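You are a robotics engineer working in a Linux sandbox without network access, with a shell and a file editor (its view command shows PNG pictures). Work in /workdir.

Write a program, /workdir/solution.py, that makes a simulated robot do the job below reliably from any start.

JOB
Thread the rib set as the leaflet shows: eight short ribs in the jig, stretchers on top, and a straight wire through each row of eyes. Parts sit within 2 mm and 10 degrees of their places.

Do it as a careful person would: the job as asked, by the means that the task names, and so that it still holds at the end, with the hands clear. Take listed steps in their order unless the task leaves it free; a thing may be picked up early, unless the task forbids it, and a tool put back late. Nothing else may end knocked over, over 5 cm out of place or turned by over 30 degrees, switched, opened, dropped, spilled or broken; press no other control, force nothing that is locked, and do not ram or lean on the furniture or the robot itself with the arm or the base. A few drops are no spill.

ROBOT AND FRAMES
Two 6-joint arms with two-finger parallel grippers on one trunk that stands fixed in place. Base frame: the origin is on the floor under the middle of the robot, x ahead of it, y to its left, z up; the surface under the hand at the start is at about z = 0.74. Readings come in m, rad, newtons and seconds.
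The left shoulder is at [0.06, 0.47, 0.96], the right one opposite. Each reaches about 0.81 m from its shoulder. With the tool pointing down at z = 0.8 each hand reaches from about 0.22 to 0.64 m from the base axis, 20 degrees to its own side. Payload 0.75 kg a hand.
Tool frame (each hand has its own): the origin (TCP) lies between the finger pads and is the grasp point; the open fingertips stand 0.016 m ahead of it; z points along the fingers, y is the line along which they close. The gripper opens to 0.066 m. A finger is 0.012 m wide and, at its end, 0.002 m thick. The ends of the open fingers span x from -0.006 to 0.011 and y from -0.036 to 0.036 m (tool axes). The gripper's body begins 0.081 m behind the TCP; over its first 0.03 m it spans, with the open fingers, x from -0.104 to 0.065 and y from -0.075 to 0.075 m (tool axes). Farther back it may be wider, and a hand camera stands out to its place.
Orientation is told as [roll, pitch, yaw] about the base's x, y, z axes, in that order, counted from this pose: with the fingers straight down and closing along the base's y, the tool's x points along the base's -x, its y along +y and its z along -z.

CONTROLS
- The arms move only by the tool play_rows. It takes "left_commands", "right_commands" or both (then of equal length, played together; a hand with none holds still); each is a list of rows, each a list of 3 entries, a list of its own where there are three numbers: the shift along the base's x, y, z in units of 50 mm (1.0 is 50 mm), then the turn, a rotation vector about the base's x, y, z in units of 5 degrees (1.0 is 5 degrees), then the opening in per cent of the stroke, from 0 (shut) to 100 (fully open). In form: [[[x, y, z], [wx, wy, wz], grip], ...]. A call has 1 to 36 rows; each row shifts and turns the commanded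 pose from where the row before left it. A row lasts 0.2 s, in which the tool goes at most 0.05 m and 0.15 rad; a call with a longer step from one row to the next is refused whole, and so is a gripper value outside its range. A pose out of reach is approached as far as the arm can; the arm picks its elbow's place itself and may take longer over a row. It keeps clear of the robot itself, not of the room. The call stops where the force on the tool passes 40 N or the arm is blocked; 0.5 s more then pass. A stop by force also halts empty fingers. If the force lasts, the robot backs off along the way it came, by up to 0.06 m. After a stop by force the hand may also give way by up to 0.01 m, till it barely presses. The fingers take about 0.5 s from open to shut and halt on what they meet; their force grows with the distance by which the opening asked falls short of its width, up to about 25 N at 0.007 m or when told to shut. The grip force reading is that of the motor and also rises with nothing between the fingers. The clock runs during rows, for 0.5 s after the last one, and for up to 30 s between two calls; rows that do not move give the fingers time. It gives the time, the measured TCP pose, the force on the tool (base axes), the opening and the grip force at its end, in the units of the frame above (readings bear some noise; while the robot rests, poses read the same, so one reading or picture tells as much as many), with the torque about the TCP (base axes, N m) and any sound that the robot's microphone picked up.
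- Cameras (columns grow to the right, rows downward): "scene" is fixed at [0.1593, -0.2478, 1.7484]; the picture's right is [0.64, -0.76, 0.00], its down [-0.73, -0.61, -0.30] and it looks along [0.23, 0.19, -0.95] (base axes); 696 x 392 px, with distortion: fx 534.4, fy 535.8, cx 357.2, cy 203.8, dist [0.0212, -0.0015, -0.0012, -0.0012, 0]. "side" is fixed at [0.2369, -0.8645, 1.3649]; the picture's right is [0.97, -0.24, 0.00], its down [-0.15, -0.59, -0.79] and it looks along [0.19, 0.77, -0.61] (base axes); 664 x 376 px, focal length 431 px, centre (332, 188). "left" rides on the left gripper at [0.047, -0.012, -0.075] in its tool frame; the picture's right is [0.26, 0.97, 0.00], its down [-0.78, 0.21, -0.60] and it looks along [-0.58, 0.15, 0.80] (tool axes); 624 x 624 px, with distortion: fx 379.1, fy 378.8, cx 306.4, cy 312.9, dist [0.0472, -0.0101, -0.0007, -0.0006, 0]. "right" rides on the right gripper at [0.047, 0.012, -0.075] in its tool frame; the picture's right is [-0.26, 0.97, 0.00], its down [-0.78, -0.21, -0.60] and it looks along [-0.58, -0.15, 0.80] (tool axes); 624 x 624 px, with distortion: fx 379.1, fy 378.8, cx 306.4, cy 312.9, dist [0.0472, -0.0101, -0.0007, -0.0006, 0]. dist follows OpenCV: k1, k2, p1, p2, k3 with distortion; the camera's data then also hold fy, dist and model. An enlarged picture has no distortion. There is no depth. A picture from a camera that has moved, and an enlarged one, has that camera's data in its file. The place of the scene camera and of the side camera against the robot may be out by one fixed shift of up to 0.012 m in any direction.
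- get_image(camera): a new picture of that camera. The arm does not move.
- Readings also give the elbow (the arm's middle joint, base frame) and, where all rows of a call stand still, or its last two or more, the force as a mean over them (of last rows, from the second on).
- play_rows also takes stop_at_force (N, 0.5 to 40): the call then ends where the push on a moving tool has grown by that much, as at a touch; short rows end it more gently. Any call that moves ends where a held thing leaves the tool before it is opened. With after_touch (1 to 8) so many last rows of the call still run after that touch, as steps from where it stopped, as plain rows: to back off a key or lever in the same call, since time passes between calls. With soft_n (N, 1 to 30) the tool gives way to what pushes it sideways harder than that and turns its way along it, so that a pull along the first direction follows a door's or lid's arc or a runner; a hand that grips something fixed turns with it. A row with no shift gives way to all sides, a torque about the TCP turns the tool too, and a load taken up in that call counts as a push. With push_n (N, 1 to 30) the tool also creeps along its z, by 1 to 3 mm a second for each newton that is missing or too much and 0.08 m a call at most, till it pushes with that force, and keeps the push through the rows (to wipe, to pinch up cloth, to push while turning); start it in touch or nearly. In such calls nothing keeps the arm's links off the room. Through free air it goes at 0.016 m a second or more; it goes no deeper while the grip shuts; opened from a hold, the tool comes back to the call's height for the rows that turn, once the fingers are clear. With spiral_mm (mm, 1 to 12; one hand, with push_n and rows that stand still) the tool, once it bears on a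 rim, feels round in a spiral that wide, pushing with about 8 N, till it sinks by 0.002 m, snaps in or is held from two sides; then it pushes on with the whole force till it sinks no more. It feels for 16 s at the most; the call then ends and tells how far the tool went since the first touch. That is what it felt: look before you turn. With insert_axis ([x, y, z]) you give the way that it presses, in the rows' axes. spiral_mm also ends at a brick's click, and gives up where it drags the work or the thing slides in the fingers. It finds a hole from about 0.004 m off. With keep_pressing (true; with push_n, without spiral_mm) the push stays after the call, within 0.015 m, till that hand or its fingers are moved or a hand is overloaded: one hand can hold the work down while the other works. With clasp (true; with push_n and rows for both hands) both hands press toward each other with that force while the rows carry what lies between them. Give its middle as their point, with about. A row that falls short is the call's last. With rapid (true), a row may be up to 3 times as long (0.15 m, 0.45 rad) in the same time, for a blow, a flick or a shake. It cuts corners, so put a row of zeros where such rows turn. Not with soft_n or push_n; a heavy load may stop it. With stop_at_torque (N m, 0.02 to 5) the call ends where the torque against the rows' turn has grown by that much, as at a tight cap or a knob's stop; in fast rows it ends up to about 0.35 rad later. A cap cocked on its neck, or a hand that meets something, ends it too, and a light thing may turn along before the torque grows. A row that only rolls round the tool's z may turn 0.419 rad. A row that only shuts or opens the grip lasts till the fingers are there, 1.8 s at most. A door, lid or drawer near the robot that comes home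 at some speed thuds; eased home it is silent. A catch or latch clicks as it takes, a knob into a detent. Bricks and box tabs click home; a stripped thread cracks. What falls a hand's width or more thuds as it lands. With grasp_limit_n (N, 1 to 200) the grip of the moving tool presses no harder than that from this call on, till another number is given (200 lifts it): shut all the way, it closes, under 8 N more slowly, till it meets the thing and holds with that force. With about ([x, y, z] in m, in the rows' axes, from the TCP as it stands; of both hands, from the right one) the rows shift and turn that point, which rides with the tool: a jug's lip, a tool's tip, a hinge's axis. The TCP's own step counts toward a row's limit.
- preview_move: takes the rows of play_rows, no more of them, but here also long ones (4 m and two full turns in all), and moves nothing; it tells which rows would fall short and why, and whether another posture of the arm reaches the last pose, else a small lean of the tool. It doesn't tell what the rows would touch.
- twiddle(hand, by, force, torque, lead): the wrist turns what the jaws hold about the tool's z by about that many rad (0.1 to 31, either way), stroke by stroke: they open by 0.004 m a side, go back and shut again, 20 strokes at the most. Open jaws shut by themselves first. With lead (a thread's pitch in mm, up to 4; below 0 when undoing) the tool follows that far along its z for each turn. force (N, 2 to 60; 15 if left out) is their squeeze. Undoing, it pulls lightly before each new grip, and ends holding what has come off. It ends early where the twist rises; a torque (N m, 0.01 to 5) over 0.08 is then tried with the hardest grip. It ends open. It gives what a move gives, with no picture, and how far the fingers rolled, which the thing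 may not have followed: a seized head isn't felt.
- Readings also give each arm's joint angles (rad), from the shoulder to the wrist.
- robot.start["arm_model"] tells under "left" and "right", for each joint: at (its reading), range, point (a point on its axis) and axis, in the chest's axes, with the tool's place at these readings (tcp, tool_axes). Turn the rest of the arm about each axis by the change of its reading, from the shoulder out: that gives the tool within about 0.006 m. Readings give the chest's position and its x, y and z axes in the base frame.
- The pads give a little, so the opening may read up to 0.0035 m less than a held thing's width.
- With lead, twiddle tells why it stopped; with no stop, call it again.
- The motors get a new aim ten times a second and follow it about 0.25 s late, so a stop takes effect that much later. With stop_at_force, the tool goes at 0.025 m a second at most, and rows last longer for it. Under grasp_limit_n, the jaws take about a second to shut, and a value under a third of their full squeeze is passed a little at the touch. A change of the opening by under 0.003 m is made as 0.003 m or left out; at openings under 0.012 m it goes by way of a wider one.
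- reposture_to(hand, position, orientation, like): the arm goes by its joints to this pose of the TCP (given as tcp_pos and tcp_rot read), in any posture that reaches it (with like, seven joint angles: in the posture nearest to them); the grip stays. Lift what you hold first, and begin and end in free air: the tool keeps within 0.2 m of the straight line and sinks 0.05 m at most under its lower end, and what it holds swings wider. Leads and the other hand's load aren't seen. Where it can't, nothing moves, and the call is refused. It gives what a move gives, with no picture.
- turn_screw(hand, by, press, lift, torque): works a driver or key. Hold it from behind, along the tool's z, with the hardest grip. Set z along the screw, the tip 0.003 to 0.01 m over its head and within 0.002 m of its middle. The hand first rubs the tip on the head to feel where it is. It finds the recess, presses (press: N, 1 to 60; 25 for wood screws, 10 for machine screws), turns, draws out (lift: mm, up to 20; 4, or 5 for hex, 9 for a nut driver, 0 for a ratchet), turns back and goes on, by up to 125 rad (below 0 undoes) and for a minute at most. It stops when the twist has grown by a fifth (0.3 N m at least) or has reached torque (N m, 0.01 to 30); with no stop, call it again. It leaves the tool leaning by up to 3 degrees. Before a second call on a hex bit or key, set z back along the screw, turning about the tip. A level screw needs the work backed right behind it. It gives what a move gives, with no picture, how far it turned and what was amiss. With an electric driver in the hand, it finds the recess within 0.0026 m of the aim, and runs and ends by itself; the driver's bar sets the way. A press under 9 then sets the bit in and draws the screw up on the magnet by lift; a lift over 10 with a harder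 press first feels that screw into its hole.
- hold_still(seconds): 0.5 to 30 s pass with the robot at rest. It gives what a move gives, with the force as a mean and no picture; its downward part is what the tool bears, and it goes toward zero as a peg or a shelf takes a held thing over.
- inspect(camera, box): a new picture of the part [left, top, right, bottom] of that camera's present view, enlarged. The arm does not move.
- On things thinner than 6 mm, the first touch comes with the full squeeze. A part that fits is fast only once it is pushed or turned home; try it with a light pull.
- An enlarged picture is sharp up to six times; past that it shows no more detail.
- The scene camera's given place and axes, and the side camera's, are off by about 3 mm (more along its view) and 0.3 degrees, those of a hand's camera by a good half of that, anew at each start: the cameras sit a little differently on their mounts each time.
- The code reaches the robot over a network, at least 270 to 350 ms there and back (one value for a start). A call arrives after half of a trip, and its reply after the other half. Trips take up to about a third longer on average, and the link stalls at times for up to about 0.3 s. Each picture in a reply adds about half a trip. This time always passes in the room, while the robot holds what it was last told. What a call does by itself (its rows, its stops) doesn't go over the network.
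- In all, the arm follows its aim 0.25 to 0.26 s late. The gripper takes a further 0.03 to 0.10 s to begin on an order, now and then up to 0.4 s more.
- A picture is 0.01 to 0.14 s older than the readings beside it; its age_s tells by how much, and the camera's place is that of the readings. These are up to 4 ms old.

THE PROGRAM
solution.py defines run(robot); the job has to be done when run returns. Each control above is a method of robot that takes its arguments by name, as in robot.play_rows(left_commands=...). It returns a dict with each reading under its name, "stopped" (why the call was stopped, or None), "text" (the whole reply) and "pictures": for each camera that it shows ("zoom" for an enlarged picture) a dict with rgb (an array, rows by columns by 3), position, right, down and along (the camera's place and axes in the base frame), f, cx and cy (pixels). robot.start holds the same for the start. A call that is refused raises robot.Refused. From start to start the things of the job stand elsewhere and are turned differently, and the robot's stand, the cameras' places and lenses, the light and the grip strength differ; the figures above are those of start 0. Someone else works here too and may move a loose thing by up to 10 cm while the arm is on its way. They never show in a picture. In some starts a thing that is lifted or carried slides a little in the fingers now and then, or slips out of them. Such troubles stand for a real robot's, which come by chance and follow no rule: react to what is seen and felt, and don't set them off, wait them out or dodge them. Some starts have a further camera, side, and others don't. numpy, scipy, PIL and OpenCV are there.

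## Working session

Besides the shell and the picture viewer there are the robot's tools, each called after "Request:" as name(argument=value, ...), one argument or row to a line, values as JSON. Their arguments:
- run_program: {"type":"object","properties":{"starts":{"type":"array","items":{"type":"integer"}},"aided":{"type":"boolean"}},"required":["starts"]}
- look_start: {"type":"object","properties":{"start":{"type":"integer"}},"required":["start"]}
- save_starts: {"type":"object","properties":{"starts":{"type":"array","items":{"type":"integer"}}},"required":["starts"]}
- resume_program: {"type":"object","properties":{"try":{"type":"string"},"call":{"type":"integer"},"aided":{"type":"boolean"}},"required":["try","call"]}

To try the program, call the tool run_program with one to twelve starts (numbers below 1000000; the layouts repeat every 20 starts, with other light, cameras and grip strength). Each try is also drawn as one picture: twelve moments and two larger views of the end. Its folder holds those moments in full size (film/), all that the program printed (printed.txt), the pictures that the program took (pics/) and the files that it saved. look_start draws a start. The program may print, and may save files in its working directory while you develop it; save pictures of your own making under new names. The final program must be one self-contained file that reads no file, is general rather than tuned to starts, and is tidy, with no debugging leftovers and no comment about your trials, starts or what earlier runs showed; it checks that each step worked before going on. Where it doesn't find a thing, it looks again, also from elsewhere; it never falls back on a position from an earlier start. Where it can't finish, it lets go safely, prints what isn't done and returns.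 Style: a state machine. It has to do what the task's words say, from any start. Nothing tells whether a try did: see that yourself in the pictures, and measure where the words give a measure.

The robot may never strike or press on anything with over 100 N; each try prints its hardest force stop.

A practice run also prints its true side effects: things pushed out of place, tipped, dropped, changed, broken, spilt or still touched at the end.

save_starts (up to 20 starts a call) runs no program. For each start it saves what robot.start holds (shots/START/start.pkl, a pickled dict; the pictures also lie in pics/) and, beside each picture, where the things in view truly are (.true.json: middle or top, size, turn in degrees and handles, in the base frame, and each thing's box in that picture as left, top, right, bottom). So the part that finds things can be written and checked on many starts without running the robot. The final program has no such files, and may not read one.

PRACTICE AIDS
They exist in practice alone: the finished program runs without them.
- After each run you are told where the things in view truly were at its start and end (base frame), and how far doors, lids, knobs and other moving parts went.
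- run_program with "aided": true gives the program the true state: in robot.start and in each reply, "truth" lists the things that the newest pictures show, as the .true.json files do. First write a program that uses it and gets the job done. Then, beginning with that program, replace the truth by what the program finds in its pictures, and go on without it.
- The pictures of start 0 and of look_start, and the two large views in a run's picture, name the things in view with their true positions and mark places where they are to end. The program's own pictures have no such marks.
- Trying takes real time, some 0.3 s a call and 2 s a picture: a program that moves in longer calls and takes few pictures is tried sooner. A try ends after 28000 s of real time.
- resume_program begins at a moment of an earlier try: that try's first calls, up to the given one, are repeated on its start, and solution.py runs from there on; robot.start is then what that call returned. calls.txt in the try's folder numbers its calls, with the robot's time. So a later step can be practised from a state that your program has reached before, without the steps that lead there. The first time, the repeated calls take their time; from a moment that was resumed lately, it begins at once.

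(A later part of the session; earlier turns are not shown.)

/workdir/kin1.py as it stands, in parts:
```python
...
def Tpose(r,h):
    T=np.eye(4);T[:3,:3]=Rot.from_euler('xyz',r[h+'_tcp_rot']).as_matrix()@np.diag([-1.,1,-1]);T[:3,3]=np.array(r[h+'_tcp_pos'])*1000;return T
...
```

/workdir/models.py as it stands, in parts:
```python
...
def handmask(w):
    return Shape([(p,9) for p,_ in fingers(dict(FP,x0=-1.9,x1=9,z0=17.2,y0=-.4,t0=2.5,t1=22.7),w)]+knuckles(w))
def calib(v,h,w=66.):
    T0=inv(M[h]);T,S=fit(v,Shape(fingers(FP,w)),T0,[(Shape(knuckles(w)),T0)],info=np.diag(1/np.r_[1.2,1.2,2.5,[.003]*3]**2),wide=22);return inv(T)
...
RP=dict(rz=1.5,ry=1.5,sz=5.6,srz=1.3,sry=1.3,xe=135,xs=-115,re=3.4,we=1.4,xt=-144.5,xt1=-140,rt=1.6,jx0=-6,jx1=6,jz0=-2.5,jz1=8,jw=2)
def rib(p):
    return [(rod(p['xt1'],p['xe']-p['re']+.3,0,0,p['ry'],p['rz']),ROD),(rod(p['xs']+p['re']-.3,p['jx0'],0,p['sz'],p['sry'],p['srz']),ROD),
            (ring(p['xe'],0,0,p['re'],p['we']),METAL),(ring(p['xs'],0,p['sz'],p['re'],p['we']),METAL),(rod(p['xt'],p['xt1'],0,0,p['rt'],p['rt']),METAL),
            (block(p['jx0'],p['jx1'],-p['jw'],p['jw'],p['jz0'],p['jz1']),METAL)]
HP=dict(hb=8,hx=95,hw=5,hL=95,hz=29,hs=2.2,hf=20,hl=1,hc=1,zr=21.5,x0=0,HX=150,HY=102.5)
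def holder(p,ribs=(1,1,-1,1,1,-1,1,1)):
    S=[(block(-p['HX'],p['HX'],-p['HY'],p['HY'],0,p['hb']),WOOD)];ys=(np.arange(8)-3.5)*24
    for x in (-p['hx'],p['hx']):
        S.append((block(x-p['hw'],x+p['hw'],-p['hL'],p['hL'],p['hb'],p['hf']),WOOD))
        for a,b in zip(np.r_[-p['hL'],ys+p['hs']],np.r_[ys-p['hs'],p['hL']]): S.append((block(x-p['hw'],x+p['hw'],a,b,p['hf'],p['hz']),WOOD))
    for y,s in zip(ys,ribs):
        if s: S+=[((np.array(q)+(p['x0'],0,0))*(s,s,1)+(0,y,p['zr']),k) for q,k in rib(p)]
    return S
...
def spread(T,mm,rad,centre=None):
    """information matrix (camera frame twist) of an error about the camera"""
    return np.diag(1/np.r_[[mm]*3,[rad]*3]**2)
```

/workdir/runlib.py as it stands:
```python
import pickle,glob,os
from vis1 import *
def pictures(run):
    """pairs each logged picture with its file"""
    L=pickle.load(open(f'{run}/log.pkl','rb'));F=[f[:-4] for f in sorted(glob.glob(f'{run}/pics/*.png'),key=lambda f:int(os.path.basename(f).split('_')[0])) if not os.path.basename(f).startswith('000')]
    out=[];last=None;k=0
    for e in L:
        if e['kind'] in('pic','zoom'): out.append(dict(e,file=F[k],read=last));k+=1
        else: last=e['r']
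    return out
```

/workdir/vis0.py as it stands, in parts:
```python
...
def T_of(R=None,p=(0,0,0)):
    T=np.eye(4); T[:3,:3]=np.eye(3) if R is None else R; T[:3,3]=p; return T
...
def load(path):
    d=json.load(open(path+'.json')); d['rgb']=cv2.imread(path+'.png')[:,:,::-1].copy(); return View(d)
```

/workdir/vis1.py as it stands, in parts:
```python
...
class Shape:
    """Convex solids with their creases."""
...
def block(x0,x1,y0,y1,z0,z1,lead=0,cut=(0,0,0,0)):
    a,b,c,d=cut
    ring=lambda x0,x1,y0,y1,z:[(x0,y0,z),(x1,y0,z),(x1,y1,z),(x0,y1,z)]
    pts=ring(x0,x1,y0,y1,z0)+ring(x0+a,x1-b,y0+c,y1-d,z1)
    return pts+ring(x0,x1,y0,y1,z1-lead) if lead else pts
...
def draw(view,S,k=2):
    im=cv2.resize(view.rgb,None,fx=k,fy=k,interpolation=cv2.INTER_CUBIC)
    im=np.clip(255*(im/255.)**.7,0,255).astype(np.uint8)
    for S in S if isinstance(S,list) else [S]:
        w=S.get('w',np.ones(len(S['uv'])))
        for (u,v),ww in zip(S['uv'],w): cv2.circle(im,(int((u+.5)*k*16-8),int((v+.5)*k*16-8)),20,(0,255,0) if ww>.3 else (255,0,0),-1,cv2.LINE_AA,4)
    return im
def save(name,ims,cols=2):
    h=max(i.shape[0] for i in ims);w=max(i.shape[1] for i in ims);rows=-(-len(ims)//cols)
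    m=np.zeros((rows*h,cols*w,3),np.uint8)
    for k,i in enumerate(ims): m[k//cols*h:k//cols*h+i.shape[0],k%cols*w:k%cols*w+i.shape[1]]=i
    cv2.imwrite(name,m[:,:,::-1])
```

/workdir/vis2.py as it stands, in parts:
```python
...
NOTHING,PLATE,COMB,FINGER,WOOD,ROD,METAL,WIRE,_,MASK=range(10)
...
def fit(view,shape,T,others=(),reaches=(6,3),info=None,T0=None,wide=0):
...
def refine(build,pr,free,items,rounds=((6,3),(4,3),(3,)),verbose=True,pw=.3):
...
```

View /workdir/tmp/m.png

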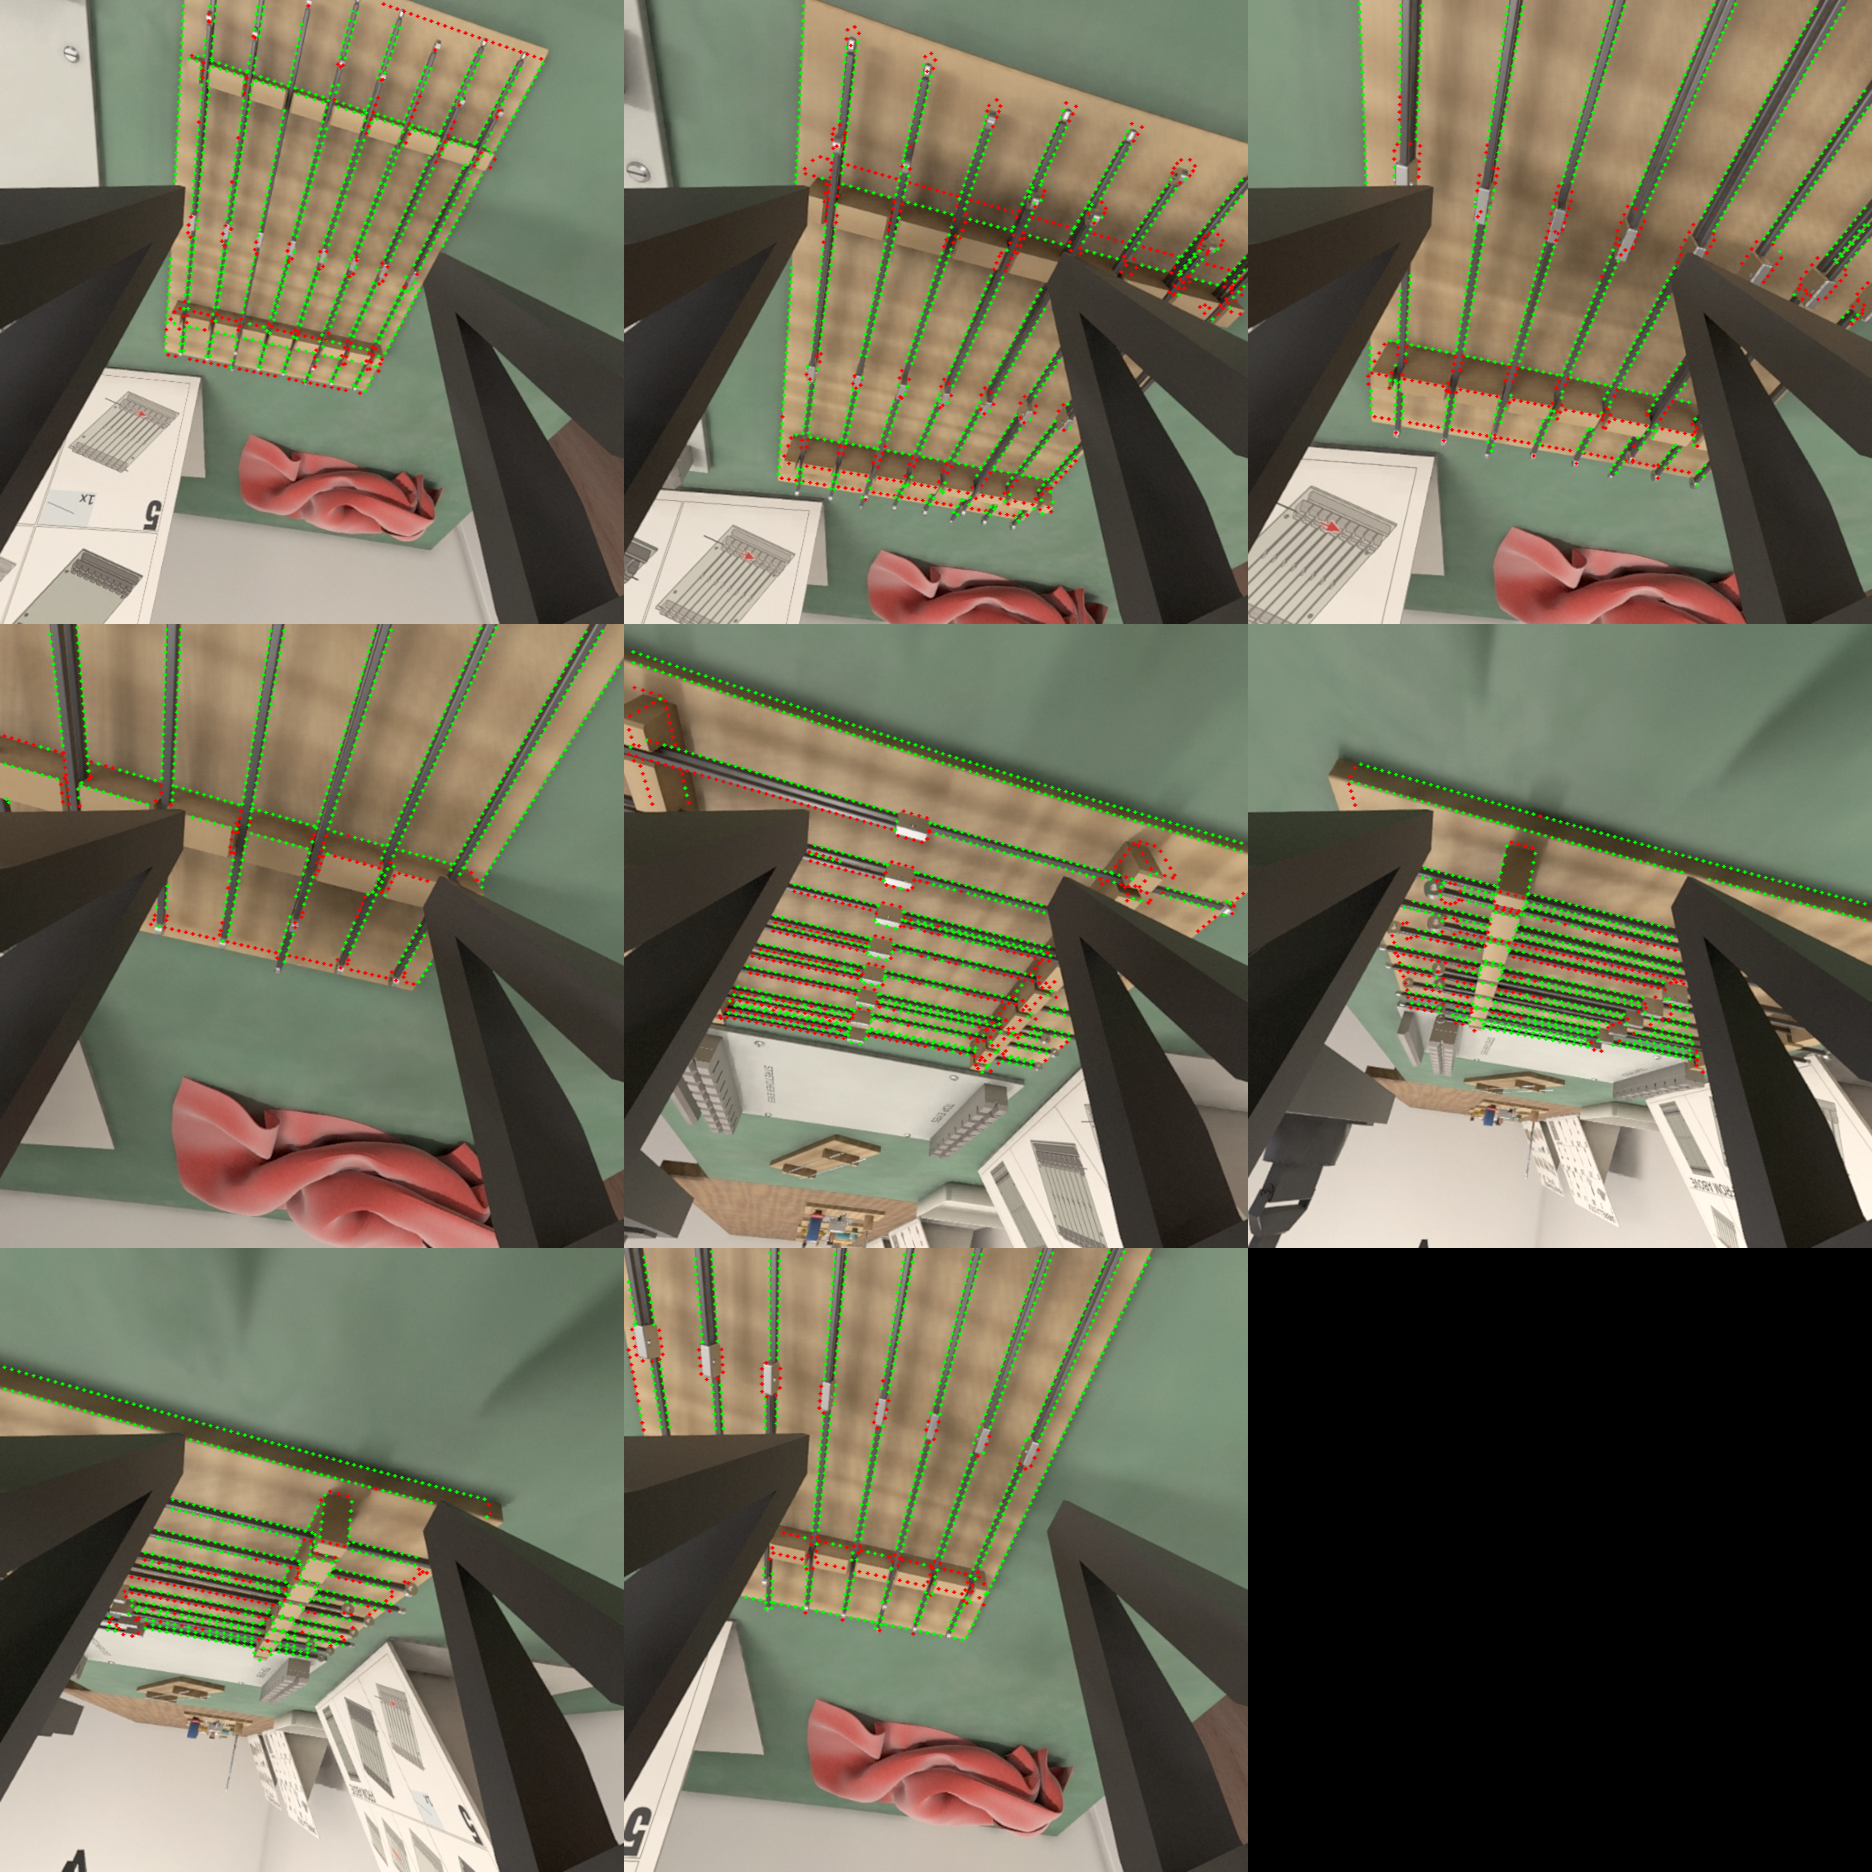

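```bash
cd /workdir && cat > hold2.py <<'EOF'
from models import *
pr=dict(RP,**HP);pr.update(hx=90,xt=-144.5,xt1=-140.5,jx0=-5,jx1=5,jz1=7,hL=94)
Th=T_of(None,(410,295,740));items=[];hm=handmask(66.)
def add(v,T,o,name,wide=45):
    k=v.f/379
    T,S=fit(v,Shape(holder(pr)),T,o,wide=wide,info=spread(T,6/k,.04/k));T,S=fit(v,Shape(holder(pr)),T,o,wide=12,info=spread(T,3/k,.01/k));items.append(dict(view=v,T=T,others=o,S=S,name=name));return T
P=pictures('runs/004_start3')
mount={h:calib(load([p for p in P if p['tag']=='finger 100' and p['cam']==h][0]['file']),h) for h in M}
for p in P:
    if p['tag']=='holder':
        h=p['cam'];add(load(p['file']),inv(Tpose(p['read'],h)@mount[h])@Th,[(hm,inv(mount[h]))],p['file'])
m=calib(load('runs/003_start0/pics/000_right'),'right');Th=T_of(None,(410,145,740))
for a,b in (('048_right','049_zoom'),('052_right','053_zoom'),('058_right','059_zoom')):
    v=load('runs/003_start0/pics/'+a);z=load('runs/003_start0/pics/'+b)
    T=add(v,inv(v.T)@Th,[(hm,inv(m))],a,60);D=inv(z.T)@v.T
    items.append(dict(view=z,T=D@T,others=[(hm,D@inv(m))],name=b))
free=[k for k in pr if k not in('HX','HY','xe')]
refine(holder,pr,free,items,((10,6),(8,4),(6,3),(4,3),(4,3),(3,)),pw=.5)
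print([round(it['S']['w'].mean(),2) for it in items]);print({k:round(float(v),2) for k,v in pr.items()})
save('tmp/m.png',[draw(it['view'],it['S'],1) for it in items[1:4]+items[8:]],3)
pickle.dump([(it['name'],it['T']) for it in items],open('tmp/hposes.pkl','wb'))
EOF
time python hold2.py
```

```text
w 0.72 step 0.883 | w 0.757 step 0.574 | w 0.753 step 0.352 | w 0.758 step 0.103 | w 0.762 step 0.024 | w 0.761 step 0.061 | 
rz=1.64(0.01), ry=1.43(0.02), sz=5.45(0.02), srz=1.30(0.02), sry=1.19(0.04), xs=-115.29(0.12), re=3.22(0.04), we=1.17(0.08), xt=-144.80(0.14), xt1=-141.05(0.12), rt=1.43(0.05), jx0=-5.85(0.09), jx1=5.63(0.09), jz0=-1.85(0.07), jz1=7.63(0.07), jw=1.64(0.08), hb=7.63(0.05), hx=90.20(0.06), hw=5.09(0.04), hL=93.39(0.08), hz=28.00(0.08), hs=2.52(0.06), hf=20.54(0.60), hl=1.00(2.00), hc=1.00(2.00), zr=20.69(0.06), x0=0.10(0.07)
[np.float64(0.8), np.float64(0.77), np.float64(0.78), np.float64(0.82), np.float64(0.66), np.float64(0.66), np.float64(0.62), np.float64(0.85), np.float64(0.78), np.float64(0.76), np.float64(0.8), np.float64(0.85), np.float64(0.77), np.float64(0.73)]
{'rz': 1.64, 'ry': 1.43, 'sz': 5.45, 'srz': 1.3, 'sry': 1.19, 'xe': 135.0, 'xs': -115.29, 're': 3.22, 'we': 1.17, 'xt': -144.8, 'xt1': -141.05, 'rt': 1.43, 'jx0': -5.85, 'jx1': 5.63, 'jz0': -1.85, 'jz1': 7.63, 'jw': 1.64, 'hb': 7.63, 'hx': 90.2, 'hw': 5.09, 'hL': 93.39, 'hz': 28.0, 'hs': 2.52, 'hf': 20.54, 'hl': 1.0, 'hc': 1.0, 'zr': 20.69, 'x0': 0.1, 'HX': 150.0, 'HY': 102.5}
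real	0m13.306s
user	0m22.219s
sys	0m0.153s
```

View /workdir/tmp/m.png

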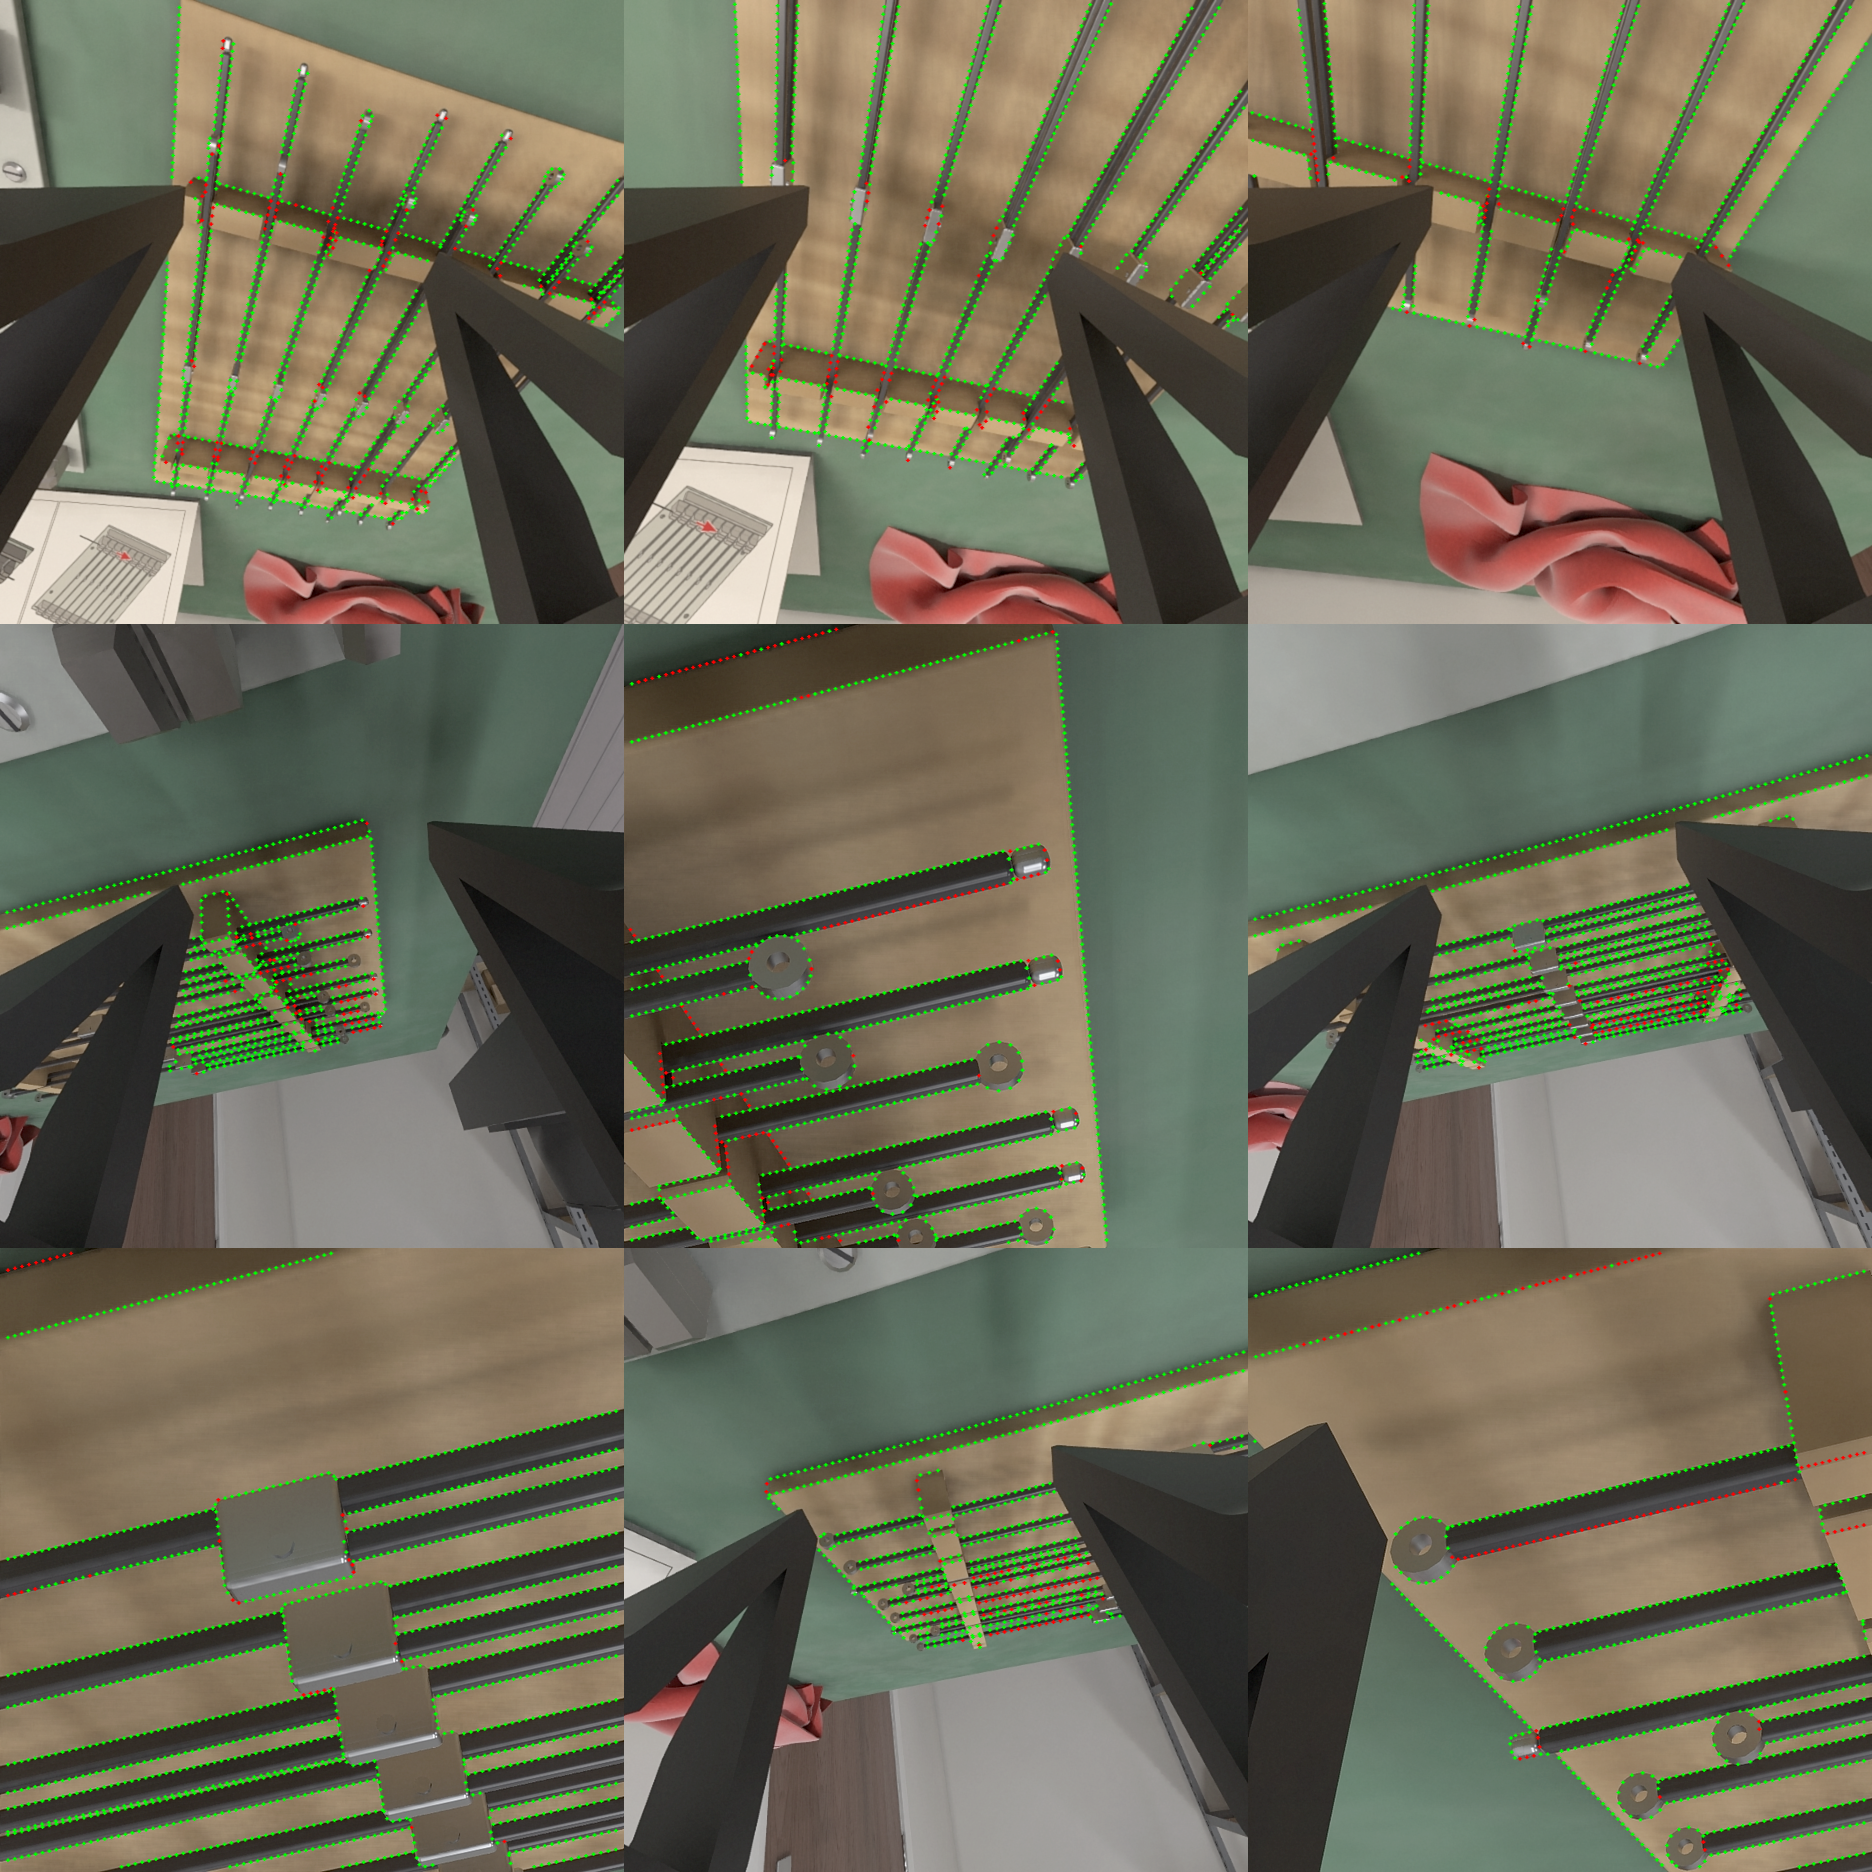

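```bash
cd /workdir && cat >> models.py <<'EOF'
RP.update({'rz': 1.64, 'ry': 1.43, 'sz': 5.45, 'srz': 1.3, 'sry': 1.19, 'xe': 135.0, 'xs': -115.29, 're': 3.22, 'we': 1.17, 'xt': -144.8, 'xt1': -141.05, 'rt': 1.43, 'jx0': -5.85, 'jx1': 5.63, 'jz0': -1.85, 'jz1': 7.63, 'jw': 1.64})
HP.update({'hb': 7.63, 'hx': 90.2, 'hw': 5.09, 'hL': 93.39, 'hz': 28.0, 'hs': 2.52, 'hf': 19.2,'zr': 20.69, 'x0': 0.1})
JP=dict(xn=-115,W=22,L=192.4,zp=5.5,zb=17.4,lead=4,c=2.4,cv=2.3,g=1.7,dg=5.7,pitch=22,s=3.6,xf=135,ztf=26.3,ztn=32,zl=19.7,xl=-5,xs0=3.3,xs1=6.5,zs0=22.6,zs1=26.4,bx0=-157,bx1=-145.5,bc=3,bz=26.4,blead=4,bL=192,xln=-5,zln=19.7,PX=160,PY=105)
def jig(p,ribs=(0,)*8):
    globals().update({'_'+k:v for k,v in p.items()})
    S=[(block(-_PX,_PX,-_PY,_PY,0,_zp),PLATE)]
    ys=(np.arange(8)-3.5)*_pitch
    lo=np.r_[-_L/2,ys+_s/2];hi=np.r_[ys-_s/2,_L/2]
    for x,zt in ((_xn,_ztn),(_xf,_ztf)):
        S.append((block(x-_W/2,x+_W/2,-_L/2,_L/2,_zp,_zb),2))
        for a,b in zip(lo,hi):
            S+= [(block(x-_W/2,x-_g/2,a,b,_zb,zt,_lead,(0,_cv,_c,_c)),2),(block(x+_g/2,x+_W/2,a,b,_zb,zt,_lead,(_cv,0,_c,_c)),2),(block(x-_g/2,x+_g/2,a,b,_zb,zt-_dg),2)]
    for y,r in zip(ys,ribs):
        S+=[(block(_xf-_W/2,_xf+_xl,y-_s/2,y+_s/2,_zb,_zl),2),(block(_xn-_W/2,_xn+_xln,y-_s/2,y+_s/2,_zb,_zln),2),(block(_xf+_xs0,_xf+_W/2,y-_s/2,y+_s/2,_zb,_zs1,_zs1-_zs0,(_xs1-_xs0,0,0,0)),2)]
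        if r: S+=[(np.array(q)+(0,y,_zl+1.5),k) for q,k in rib(RP)]
    S.append((block(_bx0,_bx1,-_bL/2,_bL/2,_zp,_bz,_blead,(0,_bc,0,0)),2))
    return S
EOF
cat > jig2.py <<'EOF'
from models import *
import time
pr=dict(JP);items=[];hm=handmask(66.);sh=Shape(jig(pr))
poses=pickle.load(open('tmp/poses1.pkl','rb'));m=calib(load('runs/003_start0/pics/000_right'),'right');V0=None
for k in sorted(poses):
    v=load('runs/003_start0/pics/'+k)
    if 'right' in k: V0=v
    o=[(hm,inv(v.T)@V0.T@inv(m))];T,S=fit(v,sh,poses[k],o,wide=20,info=spread(0,1.5,.01));items.append(dict(view=v,T=T,others=o,name=k,S=S))
P=pictures('runs/004_start3')
mount={h:calib(load([p for p in P if p['tag']=='finger 100' and p['cam']==h][0]['file']),h) for h in M}
Tj=T_of(None,(410,35,740))
for p in P:
    if p['tag']=='jig':
        v=load(p['file']);h=p['cam'];T=inv(Tpose(p['read'],h)@mount[h])@Tj;o=[(hm,inv(mount[h]))];t=time.time()
        T,S=fit(v,sh,T,o,wide=50,info=spread(T,6,.04));T,S=fit(v,sh,T,o,wide=12,info=spread(T,3,.01));items.append(dict(view=v,T=T,others=o,S=S,name=p['file'][-9:]))
print(time.time()-t,[(it['name'],round(float(it['S']['w'].mean()),2)) for it in items])
good=[it for it in items if it['S']['w'].mean()>.4]
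free=[k for k in pr if k not in('pitch','xf')]
refine(jig,pr,free,good,((12,6),(10,5),(8,4),(6,3),(4,3),(4,3),(3,)),pw=.5)
print([round(float(it['S']['w'].mean()),2) for it in items]);print({k:round(float(v),2) for k,v in pr.items()})
save('tmp/m.png',[draw(it['view'],it['S'],1) for it in items[-17:-5]],4)
save('tmp/m2.png',[draw(it['view'],it['S'],1) for it in items if 'zoom' in it['name']],3)
pickle.dump([(it['name'],it['T']) for it in items],open('tmp/jposes.pkl','wb'))
EOF
time python jig2.py
```

```text
0.08258438110351562 [('000_right', 0.74), ('002_right', 0.81), ('003_zoom', 0.67), ('005_right', 0.81), ('006_zoom', 0.56), ('013_right', 0.68), ('014_zoom', 0.59), ('015_zoom', 0.59), ('020_right', 0.73), ('021_zoom', 0.51), ('024_right', 0.69), ('025_zoom', 0.46), ('029_right', 0.84), ('030_zoom', 0.57), ('034_right', 0.82), ('035_zoom', 0.51), ('041_right', 0.7), ('042_zoom', 0.52), ('/004_left', 0.89), ('/167_left', 0.74), ('/169_left', 0.88), ('/171_left', 0.82), ('/174_left', 0.67), ('/176_left', 0.67), ('/178_left', 0.67), ('/181_left', 0.66), ('/183_left', 0.66), ('/185_left', 0.84), ('/187_left', 0.56), ('209_right', 0.9), ('352_right', 0.77), ('354_right', 0.67), ('356_right', 0.71), ('358_right', 0.64), ('360_right', 0.91)]
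w 0.773 step 0.86 | w 0.785 step 1.191 | w 0.784 step 0.694 | w 0.79 step 0.169 | w 0.797 step 0.067 | w 0.802 step 0.047 | w 0.802 step 0.043 | 
xn=-114.94(0.08), W=21.96(0.02), L=191.91(0.05), zp=5.36(0.03), zb=17.50(0.07), lead=4.02(0.02), c=2.47(0.01), cv=2.18(0.01), g=1.75(0.02), dg=5.77(0.04), s=3.57(0.02), ztf=26.46(0.05), ztn=32.00(0.05), zl=19.86(0.08), xl=-4.92(0.16), xs0=3.47(0.06), xs1=6.48(0.05), zs0=22.37(0.09), zs1=26.47(0.06), bx0=-153.97(0.08), bx1=-145.24(0.07), bc=2.93(0.04), bz=26.48(0.07), blead=4.07(0.06), bL=191.91(0.13), xln=-4.94(0.17), zln=19.91(0.13), PX=159.69(0.04), PY=104.91(0.03)
[0.81, 0.86, 0.84, 0.86, 0.74, 0.73, 0.76, 0.79, 0.83, 0.82, 0.75, 0.75, 0.89, 0.82, 0.88, 0.81, 0.85, 0.84, 0.89, 0.8, 0.89, 0.81, 0.66, 0.8, 0.79, 0.66, 0.75, 0.85, 0.72, 0.91, 0.87, 0.75, 0.7, 0.67, 0.91]
{'xn': -114.94, 'W': 21.96, 'L': 191.91, 'zp': 5.36, 'zb': 17.5, 'lead': 4.02, 'c': 2.47, 'cv': 2.18, 'g': 1.75, 'dg': 5.77, 'pitch': 22.0, 's': 3.57, 'xf': 135.0, 'ztf': 26.46, 'ztn': 32.0, 'zl': 19.86, 'xl': -4.92, 'xs0': 3.47, 'xs1': 6.48, 'zs0': 22.37, 'zs1': 26.47, 'bx0': -153.97, 'bx1': -145.24, 'bc': 2.93, 'bz': 26.48, 'blead': 4.07, 'bL': 191.91, 'xln': -4.94, 'zln': 19.91, 'PX': 159.69, 'PY': 104.91}
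real	0m11.986s
user	0m15.964s
sys	0m0.215s
```

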